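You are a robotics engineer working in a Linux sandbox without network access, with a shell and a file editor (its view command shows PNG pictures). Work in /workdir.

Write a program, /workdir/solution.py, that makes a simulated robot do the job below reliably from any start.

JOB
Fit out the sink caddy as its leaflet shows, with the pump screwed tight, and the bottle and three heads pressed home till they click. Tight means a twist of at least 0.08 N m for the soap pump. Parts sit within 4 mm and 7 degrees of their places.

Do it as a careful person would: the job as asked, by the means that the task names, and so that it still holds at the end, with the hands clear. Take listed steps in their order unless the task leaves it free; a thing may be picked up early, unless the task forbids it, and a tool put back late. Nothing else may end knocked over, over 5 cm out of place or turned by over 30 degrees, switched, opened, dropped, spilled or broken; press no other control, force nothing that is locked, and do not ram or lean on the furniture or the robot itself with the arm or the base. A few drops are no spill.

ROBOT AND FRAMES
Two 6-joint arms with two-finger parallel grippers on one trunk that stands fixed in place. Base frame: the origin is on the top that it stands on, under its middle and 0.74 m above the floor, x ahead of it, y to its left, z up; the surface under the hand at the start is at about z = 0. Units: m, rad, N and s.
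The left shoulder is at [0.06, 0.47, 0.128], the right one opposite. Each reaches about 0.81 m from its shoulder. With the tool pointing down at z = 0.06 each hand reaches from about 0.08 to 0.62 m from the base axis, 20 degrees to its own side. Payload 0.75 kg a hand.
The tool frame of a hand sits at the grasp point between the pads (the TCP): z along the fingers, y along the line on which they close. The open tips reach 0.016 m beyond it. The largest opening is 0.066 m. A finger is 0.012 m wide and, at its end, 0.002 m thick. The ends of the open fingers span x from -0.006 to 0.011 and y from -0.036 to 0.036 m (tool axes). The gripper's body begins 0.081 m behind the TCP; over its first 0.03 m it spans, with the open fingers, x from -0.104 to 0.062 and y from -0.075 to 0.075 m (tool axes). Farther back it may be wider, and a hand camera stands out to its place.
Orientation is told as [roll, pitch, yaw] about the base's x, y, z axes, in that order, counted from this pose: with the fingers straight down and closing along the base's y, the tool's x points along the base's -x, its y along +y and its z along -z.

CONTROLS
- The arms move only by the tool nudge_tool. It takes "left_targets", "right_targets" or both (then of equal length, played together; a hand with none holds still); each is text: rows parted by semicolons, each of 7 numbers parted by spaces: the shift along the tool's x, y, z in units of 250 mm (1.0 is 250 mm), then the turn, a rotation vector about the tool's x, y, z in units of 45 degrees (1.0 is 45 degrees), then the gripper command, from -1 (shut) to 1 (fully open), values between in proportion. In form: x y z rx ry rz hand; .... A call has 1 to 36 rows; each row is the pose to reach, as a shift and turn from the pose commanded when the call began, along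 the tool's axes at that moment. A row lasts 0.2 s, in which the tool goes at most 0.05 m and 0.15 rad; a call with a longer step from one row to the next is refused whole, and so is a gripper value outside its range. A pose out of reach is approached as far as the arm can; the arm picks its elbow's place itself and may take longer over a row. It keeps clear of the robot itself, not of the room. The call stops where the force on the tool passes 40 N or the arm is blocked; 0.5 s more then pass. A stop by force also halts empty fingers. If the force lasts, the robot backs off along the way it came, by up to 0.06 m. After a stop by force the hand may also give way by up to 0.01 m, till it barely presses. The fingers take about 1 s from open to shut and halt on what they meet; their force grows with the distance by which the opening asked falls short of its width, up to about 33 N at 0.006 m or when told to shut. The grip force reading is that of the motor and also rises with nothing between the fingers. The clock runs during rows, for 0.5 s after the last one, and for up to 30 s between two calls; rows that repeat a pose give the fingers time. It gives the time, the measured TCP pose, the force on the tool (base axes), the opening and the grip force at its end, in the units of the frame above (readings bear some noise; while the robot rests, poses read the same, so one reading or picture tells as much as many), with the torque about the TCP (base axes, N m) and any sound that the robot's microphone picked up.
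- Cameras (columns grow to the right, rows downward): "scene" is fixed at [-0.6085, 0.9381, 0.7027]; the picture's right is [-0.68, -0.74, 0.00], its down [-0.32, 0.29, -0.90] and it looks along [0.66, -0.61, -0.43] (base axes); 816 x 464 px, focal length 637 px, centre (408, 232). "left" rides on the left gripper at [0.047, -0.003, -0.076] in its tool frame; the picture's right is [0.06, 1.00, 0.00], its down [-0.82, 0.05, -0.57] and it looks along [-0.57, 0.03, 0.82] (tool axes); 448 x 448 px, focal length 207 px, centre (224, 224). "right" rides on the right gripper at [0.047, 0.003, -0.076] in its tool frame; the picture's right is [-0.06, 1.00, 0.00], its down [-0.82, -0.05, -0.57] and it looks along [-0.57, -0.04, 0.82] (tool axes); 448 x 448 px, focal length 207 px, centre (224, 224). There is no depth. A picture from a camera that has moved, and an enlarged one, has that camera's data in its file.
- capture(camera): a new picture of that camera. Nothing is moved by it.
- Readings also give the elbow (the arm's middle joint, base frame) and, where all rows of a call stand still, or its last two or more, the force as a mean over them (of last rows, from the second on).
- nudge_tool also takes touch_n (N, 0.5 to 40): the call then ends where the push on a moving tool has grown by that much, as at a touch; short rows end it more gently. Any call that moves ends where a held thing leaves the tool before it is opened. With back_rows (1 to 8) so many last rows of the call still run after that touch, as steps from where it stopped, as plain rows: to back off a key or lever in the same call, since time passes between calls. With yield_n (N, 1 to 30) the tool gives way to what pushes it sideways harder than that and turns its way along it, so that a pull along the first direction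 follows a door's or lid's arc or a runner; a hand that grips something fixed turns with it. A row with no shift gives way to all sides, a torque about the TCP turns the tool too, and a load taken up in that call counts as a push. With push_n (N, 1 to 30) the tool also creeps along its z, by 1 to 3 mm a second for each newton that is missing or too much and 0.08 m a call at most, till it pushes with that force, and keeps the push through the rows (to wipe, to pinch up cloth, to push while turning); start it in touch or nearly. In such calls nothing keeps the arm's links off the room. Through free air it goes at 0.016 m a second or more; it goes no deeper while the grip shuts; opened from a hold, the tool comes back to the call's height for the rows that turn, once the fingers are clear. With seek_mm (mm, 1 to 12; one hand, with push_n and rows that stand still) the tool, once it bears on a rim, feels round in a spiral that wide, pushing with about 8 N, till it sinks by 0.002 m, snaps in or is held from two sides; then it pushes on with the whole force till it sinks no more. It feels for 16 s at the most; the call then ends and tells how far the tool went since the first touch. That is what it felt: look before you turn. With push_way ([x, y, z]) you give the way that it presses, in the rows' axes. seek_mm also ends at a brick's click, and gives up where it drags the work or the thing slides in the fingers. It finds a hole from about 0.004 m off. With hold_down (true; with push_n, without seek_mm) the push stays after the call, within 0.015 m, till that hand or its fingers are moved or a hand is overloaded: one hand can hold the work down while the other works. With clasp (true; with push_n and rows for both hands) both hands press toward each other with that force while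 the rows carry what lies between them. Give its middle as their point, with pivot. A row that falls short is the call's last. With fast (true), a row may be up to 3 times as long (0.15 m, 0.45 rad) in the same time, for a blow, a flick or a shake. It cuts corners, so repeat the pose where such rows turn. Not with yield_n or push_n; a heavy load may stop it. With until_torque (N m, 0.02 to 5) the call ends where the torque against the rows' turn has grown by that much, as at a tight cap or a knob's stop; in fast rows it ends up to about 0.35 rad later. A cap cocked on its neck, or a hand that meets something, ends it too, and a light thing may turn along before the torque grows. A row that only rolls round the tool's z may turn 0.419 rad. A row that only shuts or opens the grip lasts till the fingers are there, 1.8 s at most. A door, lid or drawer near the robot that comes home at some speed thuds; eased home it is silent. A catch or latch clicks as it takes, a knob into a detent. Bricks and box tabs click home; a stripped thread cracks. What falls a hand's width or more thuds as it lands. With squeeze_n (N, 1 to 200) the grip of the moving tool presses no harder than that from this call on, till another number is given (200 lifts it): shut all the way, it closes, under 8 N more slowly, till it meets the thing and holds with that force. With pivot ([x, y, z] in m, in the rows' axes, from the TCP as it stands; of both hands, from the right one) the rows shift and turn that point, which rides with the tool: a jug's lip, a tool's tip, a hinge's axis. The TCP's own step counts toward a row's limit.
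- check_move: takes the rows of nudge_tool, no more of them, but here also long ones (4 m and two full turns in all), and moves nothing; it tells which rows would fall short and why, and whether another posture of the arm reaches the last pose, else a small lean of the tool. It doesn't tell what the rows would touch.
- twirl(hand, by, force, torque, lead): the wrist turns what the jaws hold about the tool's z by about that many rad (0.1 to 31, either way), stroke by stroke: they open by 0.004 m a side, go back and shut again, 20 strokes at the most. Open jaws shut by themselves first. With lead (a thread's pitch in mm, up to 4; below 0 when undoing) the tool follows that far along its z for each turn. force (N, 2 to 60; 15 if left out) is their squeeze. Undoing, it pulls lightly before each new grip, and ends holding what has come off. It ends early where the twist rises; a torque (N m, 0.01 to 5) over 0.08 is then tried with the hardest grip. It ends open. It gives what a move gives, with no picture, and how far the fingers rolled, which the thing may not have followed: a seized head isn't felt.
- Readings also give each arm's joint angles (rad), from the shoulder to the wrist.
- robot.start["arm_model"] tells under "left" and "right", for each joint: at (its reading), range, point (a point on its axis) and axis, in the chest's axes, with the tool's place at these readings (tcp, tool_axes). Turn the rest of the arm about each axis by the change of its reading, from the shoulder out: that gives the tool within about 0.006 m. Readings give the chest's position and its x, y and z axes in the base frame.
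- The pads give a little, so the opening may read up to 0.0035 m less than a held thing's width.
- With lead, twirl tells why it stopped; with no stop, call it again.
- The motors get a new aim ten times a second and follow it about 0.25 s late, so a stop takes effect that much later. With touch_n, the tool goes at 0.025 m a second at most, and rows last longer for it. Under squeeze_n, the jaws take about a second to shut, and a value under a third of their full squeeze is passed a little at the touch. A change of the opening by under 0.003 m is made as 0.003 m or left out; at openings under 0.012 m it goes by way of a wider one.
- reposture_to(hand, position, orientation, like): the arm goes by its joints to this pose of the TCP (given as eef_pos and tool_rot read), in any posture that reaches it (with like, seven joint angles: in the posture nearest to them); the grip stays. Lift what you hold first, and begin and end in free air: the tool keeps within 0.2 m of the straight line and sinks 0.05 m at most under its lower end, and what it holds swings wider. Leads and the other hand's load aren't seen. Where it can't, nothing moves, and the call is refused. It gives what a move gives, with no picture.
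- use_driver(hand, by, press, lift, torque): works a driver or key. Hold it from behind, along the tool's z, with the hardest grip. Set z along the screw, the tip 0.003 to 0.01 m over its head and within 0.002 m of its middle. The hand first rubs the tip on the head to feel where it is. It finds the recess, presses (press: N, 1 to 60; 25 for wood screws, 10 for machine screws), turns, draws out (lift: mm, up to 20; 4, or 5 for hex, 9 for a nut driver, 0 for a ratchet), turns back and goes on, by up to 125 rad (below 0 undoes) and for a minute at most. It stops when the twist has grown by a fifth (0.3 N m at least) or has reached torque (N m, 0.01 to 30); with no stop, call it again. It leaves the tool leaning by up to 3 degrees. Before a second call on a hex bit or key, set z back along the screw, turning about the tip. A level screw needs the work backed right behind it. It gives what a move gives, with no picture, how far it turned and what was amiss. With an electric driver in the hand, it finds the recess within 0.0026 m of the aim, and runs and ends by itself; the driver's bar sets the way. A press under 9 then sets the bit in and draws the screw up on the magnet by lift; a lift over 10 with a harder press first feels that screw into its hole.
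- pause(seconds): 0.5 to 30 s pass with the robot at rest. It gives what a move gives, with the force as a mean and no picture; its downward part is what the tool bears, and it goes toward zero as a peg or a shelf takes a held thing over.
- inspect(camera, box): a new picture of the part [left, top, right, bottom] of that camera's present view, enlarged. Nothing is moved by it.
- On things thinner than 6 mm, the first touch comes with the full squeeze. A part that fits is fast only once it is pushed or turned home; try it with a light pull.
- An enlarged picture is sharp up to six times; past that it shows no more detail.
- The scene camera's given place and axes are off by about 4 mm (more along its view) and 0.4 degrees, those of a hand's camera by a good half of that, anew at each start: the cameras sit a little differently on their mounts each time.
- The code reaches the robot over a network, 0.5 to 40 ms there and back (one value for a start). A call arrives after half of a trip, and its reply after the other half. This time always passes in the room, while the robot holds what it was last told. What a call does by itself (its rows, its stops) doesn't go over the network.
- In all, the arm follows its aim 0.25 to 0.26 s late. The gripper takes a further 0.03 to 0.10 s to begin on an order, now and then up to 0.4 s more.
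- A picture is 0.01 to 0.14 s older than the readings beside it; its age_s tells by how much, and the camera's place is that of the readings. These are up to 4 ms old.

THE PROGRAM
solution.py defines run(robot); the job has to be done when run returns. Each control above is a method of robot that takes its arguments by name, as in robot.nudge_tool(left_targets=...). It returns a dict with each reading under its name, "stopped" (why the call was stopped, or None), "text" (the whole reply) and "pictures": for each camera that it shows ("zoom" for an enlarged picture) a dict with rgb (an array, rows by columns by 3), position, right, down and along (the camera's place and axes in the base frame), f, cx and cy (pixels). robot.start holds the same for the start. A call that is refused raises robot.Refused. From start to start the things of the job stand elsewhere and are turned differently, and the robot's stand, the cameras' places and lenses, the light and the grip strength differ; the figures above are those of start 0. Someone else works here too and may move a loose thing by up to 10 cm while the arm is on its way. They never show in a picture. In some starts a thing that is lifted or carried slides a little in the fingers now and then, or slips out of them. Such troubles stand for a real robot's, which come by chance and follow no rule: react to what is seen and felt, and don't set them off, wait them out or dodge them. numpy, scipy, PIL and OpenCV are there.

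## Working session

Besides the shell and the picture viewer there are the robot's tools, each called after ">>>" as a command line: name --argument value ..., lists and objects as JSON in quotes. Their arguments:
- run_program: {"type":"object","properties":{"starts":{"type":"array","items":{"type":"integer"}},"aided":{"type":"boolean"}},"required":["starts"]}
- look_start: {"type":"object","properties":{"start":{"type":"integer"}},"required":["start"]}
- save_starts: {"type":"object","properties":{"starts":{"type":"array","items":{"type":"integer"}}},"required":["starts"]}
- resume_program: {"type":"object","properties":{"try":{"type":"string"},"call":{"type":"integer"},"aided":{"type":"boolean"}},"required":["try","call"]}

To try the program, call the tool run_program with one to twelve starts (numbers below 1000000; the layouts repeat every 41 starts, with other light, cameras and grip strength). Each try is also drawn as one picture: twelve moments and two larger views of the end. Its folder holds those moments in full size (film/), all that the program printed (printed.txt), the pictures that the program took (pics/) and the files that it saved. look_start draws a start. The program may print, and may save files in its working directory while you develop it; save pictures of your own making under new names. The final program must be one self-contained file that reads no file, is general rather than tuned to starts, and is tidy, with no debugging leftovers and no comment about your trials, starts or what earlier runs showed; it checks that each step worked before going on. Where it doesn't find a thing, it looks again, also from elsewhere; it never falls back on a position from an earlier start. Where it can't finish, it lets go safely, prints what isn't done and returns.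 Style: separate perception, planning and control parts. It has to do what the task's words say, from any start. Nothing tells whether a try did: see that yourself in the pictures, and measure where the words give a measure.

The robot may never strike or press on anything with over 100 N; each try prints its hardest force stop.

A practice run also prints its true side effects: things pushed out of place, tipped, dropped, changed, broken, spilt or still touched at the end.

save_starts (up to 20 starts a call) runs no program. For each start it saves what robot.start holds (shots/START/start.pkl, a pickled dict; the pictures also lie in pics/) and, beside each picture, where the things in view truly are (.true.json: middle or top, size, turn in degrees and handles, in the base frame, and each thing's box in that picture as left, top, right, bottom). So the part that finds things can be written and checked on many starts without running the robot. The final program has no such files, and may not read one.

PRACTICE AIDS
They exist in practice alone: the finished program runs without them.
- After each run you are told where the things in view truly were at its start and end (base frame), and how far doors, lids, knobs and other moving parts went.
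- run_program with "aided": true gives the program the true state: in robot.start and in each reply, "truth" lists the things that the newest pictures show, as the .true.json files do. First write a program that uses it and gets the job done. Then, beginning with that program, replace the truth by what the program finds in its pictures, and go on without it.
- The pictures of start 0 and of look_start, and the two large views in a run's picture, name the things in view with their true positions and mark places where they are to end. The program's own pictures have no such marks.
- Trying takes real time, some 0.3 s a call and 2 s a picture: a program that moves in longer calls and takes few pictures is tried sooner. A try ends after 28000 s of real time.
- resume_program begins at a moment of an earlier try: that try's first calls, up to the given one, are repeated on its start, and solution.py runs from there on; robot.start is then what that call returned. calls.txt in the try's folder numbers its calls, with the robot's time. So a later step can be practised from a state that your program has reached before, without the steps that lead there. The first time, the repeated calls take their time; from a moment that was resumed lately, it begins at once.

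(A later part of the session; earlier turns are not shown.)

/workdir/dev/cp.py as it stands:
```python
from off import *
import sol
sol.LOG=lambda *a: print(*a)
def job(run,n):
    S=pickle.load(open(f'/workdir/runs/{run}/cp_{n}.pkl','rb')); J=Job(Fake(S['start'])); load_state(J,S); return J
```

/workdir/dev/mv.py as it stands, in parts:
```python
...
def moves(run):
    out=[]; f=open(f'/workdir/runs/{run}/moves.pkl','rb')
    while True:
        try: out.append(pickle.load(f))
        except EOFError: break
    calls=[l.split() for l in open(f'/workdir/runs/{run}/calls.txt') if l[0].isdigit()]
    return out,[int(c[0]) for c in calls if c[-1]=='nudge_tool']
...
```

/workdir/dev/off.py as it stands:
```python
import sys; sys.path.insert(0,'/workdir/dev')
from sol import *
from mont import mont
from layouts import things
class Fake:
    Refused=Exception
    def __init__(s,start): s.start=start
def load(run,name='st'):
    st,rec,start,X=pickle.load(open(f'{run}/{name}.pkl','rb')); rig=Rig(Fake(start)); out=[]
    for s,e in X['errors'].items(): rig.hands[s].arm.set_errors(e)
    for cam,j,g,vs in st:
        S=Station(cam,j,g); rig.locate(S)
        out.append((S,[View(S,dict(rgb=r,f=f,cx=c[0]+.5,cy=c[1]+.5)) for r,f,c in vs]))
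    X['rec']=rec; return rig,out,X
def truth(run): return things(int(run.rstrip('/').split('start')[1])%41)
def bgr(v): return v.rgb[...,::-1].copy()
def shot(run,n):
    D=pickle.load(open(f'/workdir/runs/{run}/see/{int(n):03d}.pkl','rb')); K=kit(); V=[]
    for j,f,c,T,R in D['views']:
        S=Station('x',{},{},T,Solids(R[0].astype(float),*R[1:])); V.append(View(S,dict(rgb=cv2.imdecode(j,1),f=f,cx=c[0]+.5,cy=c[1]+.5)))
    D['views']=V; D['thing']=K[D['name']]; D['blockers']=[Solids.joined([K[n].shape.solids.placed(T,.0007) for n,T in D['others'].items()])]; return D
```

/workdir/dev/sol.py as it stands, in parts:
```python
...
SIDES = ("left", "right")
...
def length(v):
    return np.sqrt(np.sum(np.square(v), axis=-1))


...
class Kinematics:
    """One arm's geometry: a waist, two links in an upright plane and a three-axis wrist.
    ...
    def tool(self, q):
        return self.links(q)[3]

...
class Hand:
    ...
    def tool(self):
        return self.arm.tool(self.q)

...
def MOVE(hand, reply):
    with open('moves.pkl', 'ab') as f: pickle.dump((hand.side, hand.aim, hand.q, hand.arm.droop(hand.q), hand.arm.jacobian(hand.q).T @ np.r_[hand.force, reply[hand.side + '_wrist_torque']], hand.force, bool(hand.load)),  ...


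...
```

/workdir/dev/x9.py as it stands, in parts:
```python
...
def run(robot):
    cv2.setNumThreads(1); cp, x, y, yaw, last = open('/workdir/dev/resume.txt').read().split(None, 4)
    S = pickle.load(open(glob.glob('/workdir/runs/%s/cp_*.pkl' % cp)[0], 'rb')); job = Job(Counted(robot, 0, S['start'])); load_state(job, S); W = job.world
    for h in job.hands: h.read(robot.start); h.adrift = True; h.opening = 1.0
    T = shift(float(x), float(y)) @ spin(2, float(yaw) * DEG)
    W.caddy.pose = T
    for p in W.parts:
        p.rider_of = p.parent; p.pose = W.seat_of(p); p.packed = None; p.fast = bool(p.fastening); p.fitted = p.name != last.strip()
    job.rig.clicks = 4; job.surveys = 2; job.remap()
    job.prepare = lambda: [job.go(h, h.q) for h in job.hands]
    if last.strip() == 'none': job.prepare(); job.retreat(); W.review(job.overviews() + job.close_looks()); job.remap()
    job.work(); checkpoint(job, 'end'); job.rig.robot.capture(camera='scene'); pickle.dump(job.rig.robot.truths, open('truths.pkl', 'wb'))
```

```bash
cd /workdir && awk '/CHECKPOINT first divider/{p=1} p' runs/079_start273/log.txt | grep -v "confirm\|candidate\|check_move\|seek" | cut -c1-130 | head -150
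```

```text
CHECKPOINT first divider 111 t 161.0 cpu 19
   route first divider seat 2.19
   pick left lean 30 up 0.0 cost 0.56 [353.79 188.41  61.84]
  [1] block sup 0.67 seen 796 moved [ 0.7 -0.8  0. ] mm [ 0.  -0.  -0.2] deg
  [2] first divider sup 1.00 seen 208 moved [-0.3  2.5  0.4] mm [ 1.2 -0.9 -0. ] deg
  [3] first divider sup 1.00 seen 210 moved [-0.1  0.5  0. ] mm [ 0.1 -0.1  0.1] deg
   eased in [ 0.39  0.4  -0.47] [-1.1  1.4  0. ]
   grasp gap 0.0028
  [4] first divider in the hand sup 1.00 seen 182 moved [ 0.9 -0.4  1.8] mm [0.7 1.4 0. ] deg
CHECKPOINT picked 125 t 190.4 cpu 25
   route first divider seat 1.63
   seat left lean 30 up 0.0 cost 1.63 [ 221.49 -197.36   66.34]
  [5] first divider in the hand sup 0.99 seen 172 moved [0.  0.  1.6] mm [ 2.1 -0.   0. ] deg
  [6] caddy sup 0.95 seen 2849 moved [-0.3 -1.   0. ] mm [ 0.   0.  -0.2] deg
  [7] caddy sup 0.97 seen 4507 moved [0.2 0.4 0.5] mm [0.1 0.  0. ] deg
  [8] first divider sup 0.97 seen 796 moved [0.  0.5 0.4] mm [-0.  -0.1  0.1] deg
   at 4.0 [ 0.07  0.6  40.21] [-1.8  7.  -1.1]
   at 0.0 [ 0.01  1.17 31.23] [-1.5  5.7  0.2]
   at -3.0 [ 0.17 -1.14 31.19] [0.4 2.7 2.9]
   bear 2.5 [ 0.25  2.19 30.26] [-0.8  1.6 -3.3] 0.0028
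   bear 2.5 [-0.6   3.01 20.47] [ 0.9 -3.2 -4.3] 0.0028
   bear 2.0 [-0.31  3.2  24.45] [-1.6  5.6 -1.3] 0.0028
   bear 3.5 [-0.84  5.2  14.65] [-1.   2.  -0.7] 0.0028
TROUBLE 145 the first divider does not go in 
CHECKPOINT first divider 145 t 222.7 cpu 28
   route first divider seat 2.18
   seat left lean 30 up 0.0 cost 1.68 [ 221.44 -197.8    66.36]
  [9] first divider in the hand sup 0.97 seen 178 moved [ 0.  -0.3  2.2] mm [ 2.7 -0.   0. ] deg
  [10] caddy sup 0.94 seen 2807 moved [-0.4  2.   0. ] mm [ 0.   0.  -0.9] deg
  [11] caddy sup 0.97 seen 4383 moved [0.2 0.4 0.5] mm [ 0.2 -0.   0. ] deg
  [12] first divider sup 0.96 seen 796 moved [0.  0.5 0.5] mm [-0. -0.  0.] deg
   at 4.0 [ 0.12  0.98 31.38] [-0.2  1.9  0.3]
   at 0.0 [ 0.26  0.22 35.42] [-1.3  7.  -1.3]
   at -3.0 [ 1.02  0.06 32.01] [-1.7  6.7  3.4]
   bear 2.5 [ 0.56  1.01 31.34] [ 2.  -3.9  4.5] 0.0028
   at 4.0 [ 0.49  0.2  36.26] [ 1.6 -5.3  0.1]
   at 0.0 [-0.05 -1.78 37.88] [-1.7  4.2  0. ]
   at -3.0 [-0.28 -1.57 31.74] [-1.4  3.   3.5]
   bear 2.5 [-5.23  0.43 32.78] [-1.   3.3  0.1] 0.0028
   at 4.0 [-1.84  0.02 32.76] [-1.9  3.6  0.9]
   at 0.0 [-1.    0.23 33.23] [-2.   5.9 -1.8]
   at -3.0 [ 0.13 -0.87 31.5 ] [-0.7  0.5  5.3]
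   bear 2.5 [-0.97  0.71 32.94] [ 2.2 -2.8  5.8] 0.0028
   at 4.0 [ 1.18 -1.29 40.15] [ 0.2  0.4 -2.1]
   at 0.0 [ 0.88 -1.19 36.3 ] [-0.2 -0.5  1.9]
   at -3.0 [ 0.88 -1.04 30.6 ] [-0.8  3.1  2.1]
   bear 2.5 [ 0.16  0.86 32.22] [ 0.8 -4.6  5.2] 0.0028
   at 4.0 [-0.48  1.04 30.86] [-2.1  7.7 -1. ]
   at 0.0 [ 0.89 -3.23 34.71] [-1.2  6.1 -0.8]
   at -3.0 [ 0.65 -2.43 31.  ] [ 1.7 -5.5  3.7]
   bear 2.5 [-3.07  1.   31.69] [-1.6  1.  -0.4] 0.0028
   at 4.0 [ 0.41  2.08 38.45] [ 2.4 -4.9 -0.9]
   at 0.0 [-0.9   0.27 39.18] [-2.   6.8 -1.2]
   at -3.0 [-0.01 -1.21 33.34] [ 0.  -1.   0.8]
   bear 2.5 [ 1.02  0.62 39.32] [ 1.4 -2.5  0.9] 0.0028
   at 4.0 [-1.95  1.48 32.72] [-1.1  3.3 -1.2]
   at 0.0 [-1.55 -0.5  36.52] [-0.9  3.4  0. ]
   at -3.0 [-2.22 -1.21 30.1 ] [-1.2  5.   1.5]
   bear 2.5 [-3.59 -0.78 29.71] [ 2.  -4.7  4.6] 0.0028
   bear 2.5 [-0.25  1.91 33.64] [-0.2  1.6  0.6] 0.0028
   at 4.0 [ 1.4   0.42 33.36] [ 0.7  1.  -0.1]
   at 0.0 [ 3.01  0.56 32.91] [-0.2  2.9 -0.3]
   at -3.0 [ 3.98 -0.   29.44] [ 0.1 -0.9  1.1]
   bear 2.0 [-0.87  0.57 35.05] [-0.9  4.7  0.3] 0.0028
   bear 3.5 [ 2.57  1.91 37.31] [ 1.1 -2.4  0.6] 0.0028
   bear 5.0 [ 0.93  4.72 31.76] [-0.8  2.6 -1. ] 0.0028
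   bear 2.2 [-0.09  1.25 37.64] [-2.6  6.6 -1.5] 0.0028
   bear 3.7 [ 2.26  4.1  31.83] [-0.6  3.7 -1.4] 0.0028
   bear 2.0 [ 1.37  2.5  27.81] [ 2.  -4.1  1.8] 0.0028
   bear 2.0 [ 2.08  1.99 31.59] [ 1.5 -2.6  0.3] 0.0028
   bear 3.5 [ 2.17  2.85 26.89] [ 2.3 -4.1  5. ] 0.0028
   bear 2.0 [ 1.2   0.99 27.01] [-0.5  1.6  0.6] 0.0028
   bear 3.5 [ 1.32  2.66 27.15] [ 0.8 -2.1 -0.2] 0.0028
   bear 5.0 [ 1.37  6.87 26.24] [-1.1  3.4  0. ] 0.0028
TROUBLE 225 the first divider does not go in 
CHECKPOINT first divider 225 t 345.4 cpu 31
   route first divider seat 2.45
   seat left lean 30 up 0.0 cost 1.45 [ 221.62 -194.66   66.36]
  [13] first divider in the hand sup 0.96 seen 204 moved [-0.   0.2  3.9] mm [-4.2 -0.  -0. ] deg
  [14] caddy sup 0.95 seen 2435 moved [-0.5  4.   0. ] mm [ 0.   0.  -1.7] deg
  [15] caddy sup 0.97 seen 3738 moved [0.1 0.4 0.5] mm [0.1 0.  0. ] deg
  [16] first divider sup 0.91 seen 756 moved [0.  0.4 0.5] mm [ 0. -0.  0.] deg
TROUBLE 233 a pose is out of the arm's reach 
CHECKPOINT first divider 361 t 489.1 cpu 40
   route first divider seat 2.62
   seat left lean 30 up 0.0 cost 1.12 [ 221.95 -188.36   66.37]
  [17] first divider in the hand sup 0.98 seen 212 moved [-0.   0.   1.5] mm [ 2.1 -0.1  0.1] deg
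  [18] caddy sup 0.94 seen 2559 moved [-0.2 -2.1  0. ] mm [-0.   0.  -0.2] deg
  [19] caddy sup 0.95 seen 3862 moved [0.2 0.4 0.5] mm [ 0.1  0.  -0. ] deg
  [20] first divider sup 0.94 seen 851 moved [0.  0.4 0.5] mm [0. 0. 0.] deg
TROUBLE 369 a pose is out of the arm's reach 
CHECKPOINT first divider 432 t 587.9 cpu 45
   route first divider hand 5.79
   pick left lean 12 up 0.0 cost 0.8 [176.54 -40.93  19.51]
  [21] first divider sup 1.00 seen 248 moved [-1.2  0.5  0. ] mm [ 0.  0. -0.] deg
  [22] first divider sup 1.00 seen 246 moved [-0.5 -0.2  0. ] mm [0. 0. 0.] deg
   eased in [ 0.53  1.   -0.6 ] [0.1 4.8 6.9]
   touch [ 0.53  0.98 -0.69] [-0.18  2.79  7.46]
   touch [ 0.53  0.97 -0.71] [-0.08  2.28  8.21]
   grasp gap 0.0548
  [23] first divider in the hand sup 1.00 seen 208 moved [ 0.8 -0.2  0.8] mm [0.2 0.3 0.2] deg
CHECKPOINT picked 450 t 619.6 cpu 54
   route first divider hand 4.99
   hand left lean 51 up 0.0 cost 1.49 [215.23  -4.38 239.28]
  [24] first divider in the hand sup 1.00 seen 208 moved [-0.1 -0.5 -0.1] mm [-0.2  0.3 -0.1] deg
  [25] first divider in the other hand sup 1.00 seen 210 moved [-0.2  0.7  1.5] mm [-0.1 -0.2  0.2] deg
  [26] first divider in the other hand sup 1.00 seen 160 moved [-0.1  0.1  0.3] mm [-0.  0. -0.] deg
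   eased in [-0.71 -0.27 -1.45] [ 0.7 -0.1 -1.9]
   grasp gap 0.0028
  [27] first divider in the hand sup 0.99 seen 150 moved [ 0.1  0.7 -0.7] mm [0.1 0.5 0.5] deg
   route first divider seat 0.47
   seat right lean 42 up 0.0 cost 0.47 [ 222.09 -186.92   65.32]
  [28] first divider in the hand sup 0.96 seen 150 moved [ 0.  -0.3 -0.1] mm [ 0.  -0.1  0. ] deg
  [29] caddy sup 0.94 seen 2749 moved [-0.2 -0.3  0. ] mm [0.  0.  0.1] deg
  [30] caddy sup 0.96 seen 4135 moved [0.1 0.3 0.3] mm [ 0.1 -0.   0. ] deg
  [31] first divider sup 0.98 seen 725 moved [ 0.  -0.1  0.1] mm [-0.  -0.1  0. ] deg
   at 4.0 [-0.37  0.04 36.15] [ 0.6 -0.3  0.2]
   at 0.0 [ 0.78  0.99 33.45] [-0.6  0.2 -0.5]
   at -3.0 [ 0.7   0.49 31.28] [0.3 1.  7.8]
   bear 2.5 [ 0.43  0.6  28.71] [-0.2  0.3  1.1] 0.0028
   bear 2.0 [ 0.3  -0.05 25.34] [-0.5 -1.1  0.2] 0.0028
   bear 2.0 [-0.32  0.37 17.47] [ 0.  -1.   0.5] 0.0028
   bear 2.0 [-0.45  0.28 14.67] [-0.3 -0.4  0.3] 0.0028
   bear 2.0 [-0.31  0.61 11.57] [0.  0.5 0.5] 0.0028
   bear 2.0 [-0.47  0.32  8.58] [ 0.1  0.8 -0.4] 0.0028
   bear 2.0 [-0.57  0.31  5.92] [ 1.1  0.1 -0.2] 0.0028
   bear 2.0 [-0.57 -0.07  2.53] [-0.7 -1.   0.5] 0.0028
   bear 2.0 [-0.07  0.49  0.29] [-0.2  0.3  4.7] 0.0028
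   bear 2.0 [0.16 0.5  0.29] [-0.4  0.2  9.2] 0.0028
   bear 0.5 [0.22 0.51 0.29] [0.21 0.85 4.72] 0.0028
  [32] snap down
  [33] caddy sup 0.91 seen 3207 moved [-0.1 -0.7  0. ] mm [-0. -0. -0.] deg
  [34] caddy sup 0.93 seen 4273 moved [-0.1  0.2  0.1] mm [-0.1 -0.1  0.1] deg
  [35] first divider sup 0.99 seen 595 moved [-0.   0.2  0. ] mm [-0.1  0.  -0. ] deg
   misfit [0.31 1.24 0.47]
CHECKPOINT released 505 t 707.4 cpu 60
CHECKPOINT second divider 505 t 707.4 cpu 60
   route second divider seat 2.41
   pick left lean 54 up 0.0 cost 1.13 [371.14 230.6   60.11]
  [36] block sup 0.65 seen 804 moved [ 0.9 -2.3  0. ] mm [-0.  -0.  -0.7] deg
  [37] second divider sup 0.74 seen 78 moved [-0.1 -0.5  1.1] mm [-0.2 -0.4 -3.7] deg
TROUBLE 509 a pose is out of the arm's reach 
CHECKPOINT second divider 573 t 784.6 cpu 69
   route second divider hand 3.61
   pick left lean 30 up 0.0 cost 0.4 [417.62 210.4   62.37]
  [38] block sup 0.61 seen 796 moved [-2.  -2.7 -0. ] mm [0.  0.  0.2] deg
  [39] second divider sup 1.00 seen 108 moved [ 2.   3.3 -0.1] mm [-0.1  0.3  0.1] deg
  [40] second divider sup 1.00 seen 144 moved [-0.3  0.1  0.9] mm [-0.1 -0.7  0.1] deg
   eased in [-0.06 -0.33 -0.12] [ 5.  -3.6 -1.3]
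   grasp gap 0.0028
```

```bash
cd /workdir && cat dev/chain.py dev/planall.sh | cut -c1-220; sed -n 8,162p dev/src/20_kinematics.py
```

```text
from cp import *
import time
def show(s): return '%s lean %d slant %.2f cost %.2f w %d at %s'%(s.side,round(np.degrees(np.arccos(-s.tool[2,2]))),s.tool[2,1],s.cost,s.hold.width*1e3,(s.tool[:3,3]*1e3).round())
def chain(J,p,quiet=False):
    keep=p.pose,p.rider_of; say=(lambda *a:0) if quiet else print; n=0
    try:
      for _ in range(6):
        t=time.time(); s=J.route(p).from_rest(); say('  pick',show(s),round(time.time()-t,1)); side,hold=s.side,s.hold; p.pose=p.rider_of=None; n+=1
        for _ in range(3):
            t=time.time(); purpose,s=J.route(p).from_hand(side,hold)
            if purpose!='hand': break
            say('  hand',show(s[0]),show(s[1]),round(time.time()-t,1)); side,hold=s[1].side,s[1].hold; n+=1
        say('  ',purpose,show(s),round(s.place[2,2],1),round(time.time()-t,1))
        if purpose=='seat': break
        p.pose=s.place
      else: n=0
    except Trouble as e: say('  FAIL',e); n=0
    p.pose,p.rider_of=keep; return n
sol.LOG=lambda *a:0
if __name__=='__main__':
  for a in sys.argv[1:]:
    run,n,name=a.split(':'); J=job(run,int(n)); p=J.world.things[name]; print(a,(apply(p.pose,p.shape.centre)*1e3).round(),p.pose[:3,2].round(2)); R=J.route(p)
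    print('   starts',[(s[0],round(np.degrees(np.arccos(-h.tool[2,2])))) for (s,h),c in zip(R.options,R.starts.cost[0]) if np.isfinite(c)],'finishes',np.isfinite(R.finishes.cost).sum()); chain(J,p)
cd /workdir
(FLIP=0 python3 dev/t20.py $(seq 0 40) > /tmp/a.txt 2>&1 & FLIP=1 python3 dev/t20.py $(seq 0 40) > /tmp/b.txt 2>&1; wait)
for f in a b; do echo $f; grep -i "error" /tmp/$f.txt; grep FAIL /tmp/$f.txt | awk -F'|' '{split($1,a," "); printf "%s:",a[1]; for(i=1;i<=NF;i++) if($i~/FAIL/) printf " [%d]%s",i,$i; print ""}'; done


class Kinematics:
    """One arm's geometry: a waist, two links in an upright plane and a three-axis wrist.
    base, offsets and mount hold what calibration finds; they start out as the robot tells."""

    def __init__(self, side, start):
        model = start["arm_model"][side]
        points, angles = np.array(model["point"]), model["at"]
        self.sign = np.sign(model["axis"][0][2])
        self.limits = np.delete(model["range"], 2, axis=0).T
        self.shoulder = points[1] + start["chest position"]
        upper = points[3] - points[1]
        self.upper, self.fore = length(upper), length(points[5] - points[3])
        self.hand = length(np.array(model["tcp"]) - points[5])
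        self.crook = np.arctan2(length(upper[:2]), upper[2]) - angles[1]
        self.told_base = pose(None, self.shoulder)
        self.told_mount = inverse(read_pose(start, side)) @ camera_pose(start["pictures"][side])
        self.set_errors(np.zeros(18))

    def set_errors(self, errors):
        self.errors = errors
        self.base, self.offsets = nudged(self.told_base, errors[:6]), errors[6:12]
        self.mount = nudged(self.told_mount, errors[12:])

    def chain(self, base, q):
        q, s = np.moveaxis(np.asarray(q), -1, 0), self.sign
        upper = base @ spin(2, s * q[0]) @ spin(1, q[1] + self.crook)
        fore = upper @ shift(z=self.upper) @ spin(1, q[2] - self.crook)
        wrist = fore @ shift(z=self.fore) @ spin(2, s * q[3]) @ spin(1, q[4])
        return upper, fore, wrist, wrist @ spin(2, s * q[5]) @ shift(z=self.hand)

    def links(self, q):
        """True frames of upper arm, forearm, wrist and tool at these joint readings."""
        return self.chain(self.base, q + self.offsets)

    def tool(self, q):
        return self.links(q)[3]

    def told_tool(self, q):
        """The tool's pose as the robot itself reckons it."""
        return self.chain(self.told_base, q)[3]

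    def axes(self, q):
        """The six joints' directions and a point on each."""
        upper, fore, wrist, tool = self.links(q)
        waist = self.sign * self.base[:3, 2] + np.zeros_like(tool[..., :3, 2])
        ways = [waist, upper[..., :3, 1], upper[..., :3, 1], self.sign * fore[..., :3, 2], wrist[..., :3, 1],
                self.sign * tool[..., :3, 2]]
        return np.stack(ways, -2), np.stack([T[..., :3, 3] for T in (upper, upper, fore, fore, wrist, wrist)], -2)

    def jacobian(self, q, point=None):
        ways, origins = self.axes(q)
        point = self.tool(q)[:3, 3] if point is None else point
        return np.vstack([np.cross(ways, point - origins).T, ways.T])

    def droop(self, q):
        """How far each joint sags off its command, and how far friction lets it lag either way."""
        upper, fore, _, tool = self.links(q)
        ways, origins = self.axes(q)
        masses = ((0.8, apply(upper, 0.2 * UP), 2), (0.75, apply(fore, 0.17 * UP), 3),
                  (0.9, apply(tool, [-0.012, 0, -0.12]), 6))
        torque = sum(np.sum(ways * np.cross(point[..., None, :] - origins, -9.81 * mass * UP), -1)
                     * (np.arange(6) < borne) for mass, point, borne in masses)
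        return (torque * [0, 2.5, 2.2, 13, 5, 0] * 1e-3,
                (np.abs(torque) * [0, 1.3, 1.8, 0, 0, 0] + [2.2, 3.0, 0.6, 3.5, 3.5, 3.0]) * 1e-3)

    def solve(self, T):
        """Joint readings that truly bring the tool to T (a pose or a stack), and how much room
        (rad) is left to the nearest limit or singular posture; negative if out of reach."""
        T = inverse(self.base) @ T
        wrist = T[..., :3, 3] - self.hand * T[..., :3, 2]
        heading = np.arctan2(wrist[..., 1], wrist[..., 0])
        cosine = (length(wrist) ** 2 - self.upper ** 2 - self.fore ** 2) / (2 * self.upper * self.fore)
        bend = np.arccos(np.clip(cosine, -1, 1))
        out = length(wrist[..., :2])
        lean = np.arctan2(out, wrist[..., 2]) \
            - np.arctan2(self.fore * np.sin(bend), self.upper + self.fore * np.cos(bend))
        M = spin(1, -lean - bend) @ spin(2, -heading) @ T
        s = self.sign
        q = np.stack([s * heading, lean - self.crook, bend + self.crook,
                      s * np.arctan2(M[..., 1, 2], M[..., 0, 2]), np.arccos(np.clip(M[..., 2, 2], -1, 1)),
                      s * np.arctan2(M[..., 2, 1], -M[..., 2, 0])], -1) - self.offsets
        room = np.minimum(q - self.limits[0], self.limits[1] - q).min(-1)
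        awkward = np.minimum.reduce([bend - 0.2, q[..., 4] - 0.25, 2.3 - np.abs(q[..., 3]),
                                     2.0 - np.abs(heading), 5 * (out - 0.12), lean + 0.45])
        return q, np.minimum(room, awkward)

    def within_reach(self, tool, pivot, most):
        """The tool (a pose or a stack), leaned about the pivot by up to most (rad) where the arm
        would otherwise be stretched."""
        wrist = tool[..., :3, 3] - self.hand * tool[..., :3, 2]
        out = wrist - self.base[:3, 3]
        axis = np.cross(unit(out), wrist - pivot)
        lean = np.clip((length(out) - 0.988 * (self.upper + self.fore)) / (length(axis) + 1e-6), 0, most)
        leaned = tool.copy()
        if np.any(lean):
            leaned[..., :3, 3] -= pivot
            leaned[..., :3, :] = Rotation.from_rotvec(unit(axis) * lean[..., None]).as_matrix() @ leaned[..., :3, :]
            leaned[..., :3, 3] += pivot
        return leaned

    def backed(self, tool, distance, upward):
        """The tool drawn back along its own z (upward = 0), straight up (1) or in between."""
        moved = tool.copy()
        moved[..., :3, 3] += distance * unit(upward * UP - (1 - upward) * tool[..., :3, 2])
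        return self.within_reach(moved, moved[..., :3, 3], 0.3 * distance / HOVER)

    def reach(self, poses, near=None, step=0.6):
        """Joint readings for a stack of poses that are to be passed in turn, starting from near."""
        q, room = self.solve(poses)
        if room.min() < -0.03 or np.abs(np.diff(q, axis=0, prepend=q[:1] if near is None else near[None])).max() > step:
            raise Trouble("a pose is out of the arm's reach")
        return q

    def joints(self, reading, side):
        """The joint readings, refined with the finer reading of the tool's pose."""
        q = np.delete(reading[side + "_joint angles"], 2)
        miss = twist_between(self.told_tool(q), read_pose(reading, side))
        weights = np.array([1e4, 1e4, 1e4, 2e3, 2e3, 2e3])
        J = self.jacobian(q) * weights[:, None]
        return q + np.linalg.solve(J.T @ J + np.eye(6) * 3e5, J.T @ (miss * weights))


def read_pose(reading, side):
    roll, pitch, yaw = reading[side + "_tool_rot"]
    return shift(*reading[side + "_eef_pos"]) @ spin(2, yaw) @ spin(1, pitch) @ spin(0, roll) @ DOWNWARD


def camera_pose(picture):
    u, _, v = np.linalg.svd(np.c_[picture["right"], picture["down"], picture["along"]])
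    return pose(u @ v, picture["position"])


def finger_poses(tool, gap):
    """Frames of both fingers; the second is the mirror image of the first."""
    return tool @ shift(y=gap / 2), tool @ np.diag([1.0, -1, 1, 1]) @ shift(y=gap / 2)


UPPER_ARM = Shape([corners(*[(x, y, z) for x, z in ((-30, 0), (30, 0), (-85, 320), (25, 335)) for y in (-35, 35)])])
FOREARM = Shape([box((-28, 28), (-35, 35), (-30, 325))])
FOOT = Shape([loft((-128, 110), (-118, 110)), loft((-118, 72), (-70, 72)), loft((-70, 55), (30, 55)),
              box((-200, -40), (-120, 120), (-128, -50))])
FOOT_GUARD = Shape([*FOOT.pieces, loft((-128, 103), (-41, 103))])
POLE = Shape([loft((0, 56), (30, 56), (95, 45)),
              corners(*[(x + dx, y, z) for x, z in ((0, 90), (-190, 650)) for dx in (-25, 25) for y in (-25, 25)])])


def arm_solids(kinematics, q, gap):
    """What one arm hides from the cameras."""
    upper, fore, _, tool = kinematics.links(q)
    groups = [FINGER.solids.placed(T, 0.7 * MM) for T in finger_poses(tool, gap)]
    groups += [shape.solids.placed(T, 2 * MM) for shape, T in
               ((PALM, tool), (UPPER_ARM, upper), (FOREARM, fore), (FOOT, kinematics.base))]
    return Solids.joined(groups)
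```

```bash
cd /workdir && cat > dev/t82.py <<'E'
from cp import *
import glob
rows=[]
for f in glob.glob('/workdir/runs/0[67][0689]_*/moves.pkl'):
    cps=glob.glob(f.replace('moves.pkl','cp_*.pkl'))
    if not cps: continue
    S=pickle.load(open(cps[0],'rb')); A={s:Kinematics(s,S['start']) for s in SIDES}
    L=[]
    with open(f,'rb') as g:
        while True:
            try: L.append(pickle.load(g))
            except EOFError: break
    for a,b in zip(L,L[1:]):
        if a[0]!=b[0] or len(b)<7 or not b[6] or not a[6]: continue
        K=A[a[0]]; d=K.tool(b[1])[:3,3]-K.tool(a[1])[:3,3]; m=K.tool(b[2])[:3,3]-K.tool(a[2])[:3,3]
        if length(d)<0.012 and K.tool(b[2])[2,3]<0.2 and abs(a[5][2])<3 and abs(b[5][2])<3:
            rows.append((b[2][2]-K.crook,length(m-d),m[2], length(b[5][:2])))
R=np.array(rows); print(len(R),K.crook)
for lo,hi in zip([0,.25,.3,.35,.4,.45,.5,.55,.6,.7,.8,1,1.3],[.25,.3,.35,.4,.45,.5,.55,.6,.7,.8,1,1.3,3]):
    k=(R[:,0]>=lo)&(R[:,0]<hi)
    if k.sum(): print(lo,hi,k.sum(),'miss mm med/90',(np.percentile(R[k,1],[50,90])*1e3).round(1),'rose>1.5mm %.2f'%np.mean(R[k,2]>0.0015),'side force',np.percentile(R[k,3],[50,90]).round(1))
E
python3 dev/t82.py
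```

```text
Traceback (most recent call last):
  File "/workdir/dev/t82.py", line 7, in <module>
    S=pickle.load(open(cps[0],'rb')); A={s:Kinematics(s,S['start']) for s in SIDES}
EOFError: Ran out of input
```

```bash
cd /workdir; ls dev/src; wc -l dev/src/*; diff -r dev/src dev/src_ctx14 | head -100
```

```text
00_head.py
10_shapes.py
15_parts.py
20_kinematics.py
30_vision.py
35_calibration.py
40_detection.py
42_hunt.py
45_world.py
50_space.py
55_regrasp.py
70_control.py
80_explore.py
85_skills.py
90_job.py
   305 dev/src/00_head.py
    50 dev/src/10_shapes.py
   198 dev/src/15_parts.py
   162 dev/src/20_kinematics.py
   196 dev/src/30_vision.py
   112 dev/src/35_calibration.py
   204 dev/src/40_detection.py
    92 dev/src/42_hunt.py
   210 dev/src/45_world.py
   212 dev/src/50_space.py
   260 dev/src/55_regrasp.py
   227 dev/src/70_control.py
   169 dev/src/80_explore.py
   484 dev/src/85_skills.py
   200 dev/src/90_job.py
  3081 total
diff -r dev/src/15_parts.py dev/src_ctx14/15_parts.py
64,68d63
<     @property
<     def flat(self):
<         """Whether it is a thin plate, with its faces across its x."""
<         return np.ptp(self.shape.points[:, 0]) < 6 * MM
< 
diff -r dev/src/50_space.py dev/src_ctx14/50_space.py
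198c198
< def best_view(space, q_now, points, blockers, beside=None, face=np.zeros(3)):
---
> def best_view(space, q_now, points, blockers, beside=None):
200,201c200
<     another camera whose line of sight should be crossed, face the normal of a plate that should
<     not be seen edge-on."""
---
>     another camera whose line of sight should be crossed."""
209c208
<         - 1.5 * length(eyes - centre) - np.abs(sight[:, 2] - 0.55) + 5 * np.minimum(np.abs(sight @ face), 0.6)
---
>         - 1.5 * length(eyes - centre) - np.abs(sight[:, 2] - 0.55)
diff -r dev/src/85_skills.py dev/src_ctx14/85_skills.py
96c96
<         if part.kind.flat and stance.hold.width > 6 * MM:
---
>         if np.ptp(part.shape.points, axis=0).min() < 6 * MM < stance.hold.width:
236,237c236,237
<         watcher, seat = self.rig.other(hand), self.world.seat_of(part)
<         points = apply(seat, ring(part.entry + 6 * MM, 0.03, count=12))
---
>         watcher = self.rig.other(hand)
>         points = apply(self.world.seat_of(part), ring(part.entry + 6 * MM, 0.03, count=12))
241,242c241
<         beside, face = (hand.tool @ hand.arm.mount)[:3, 3], part.kind.flat * seat[:3, 0]
<         self.go(watcher, best_view(space, watcher.q, points, blockers, beside, face))
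---
>         self.go(watcher, best_view(space, watcher.q, points, blockers, (hand.tool @ hand.arm.mount)[:3, 3]))
```

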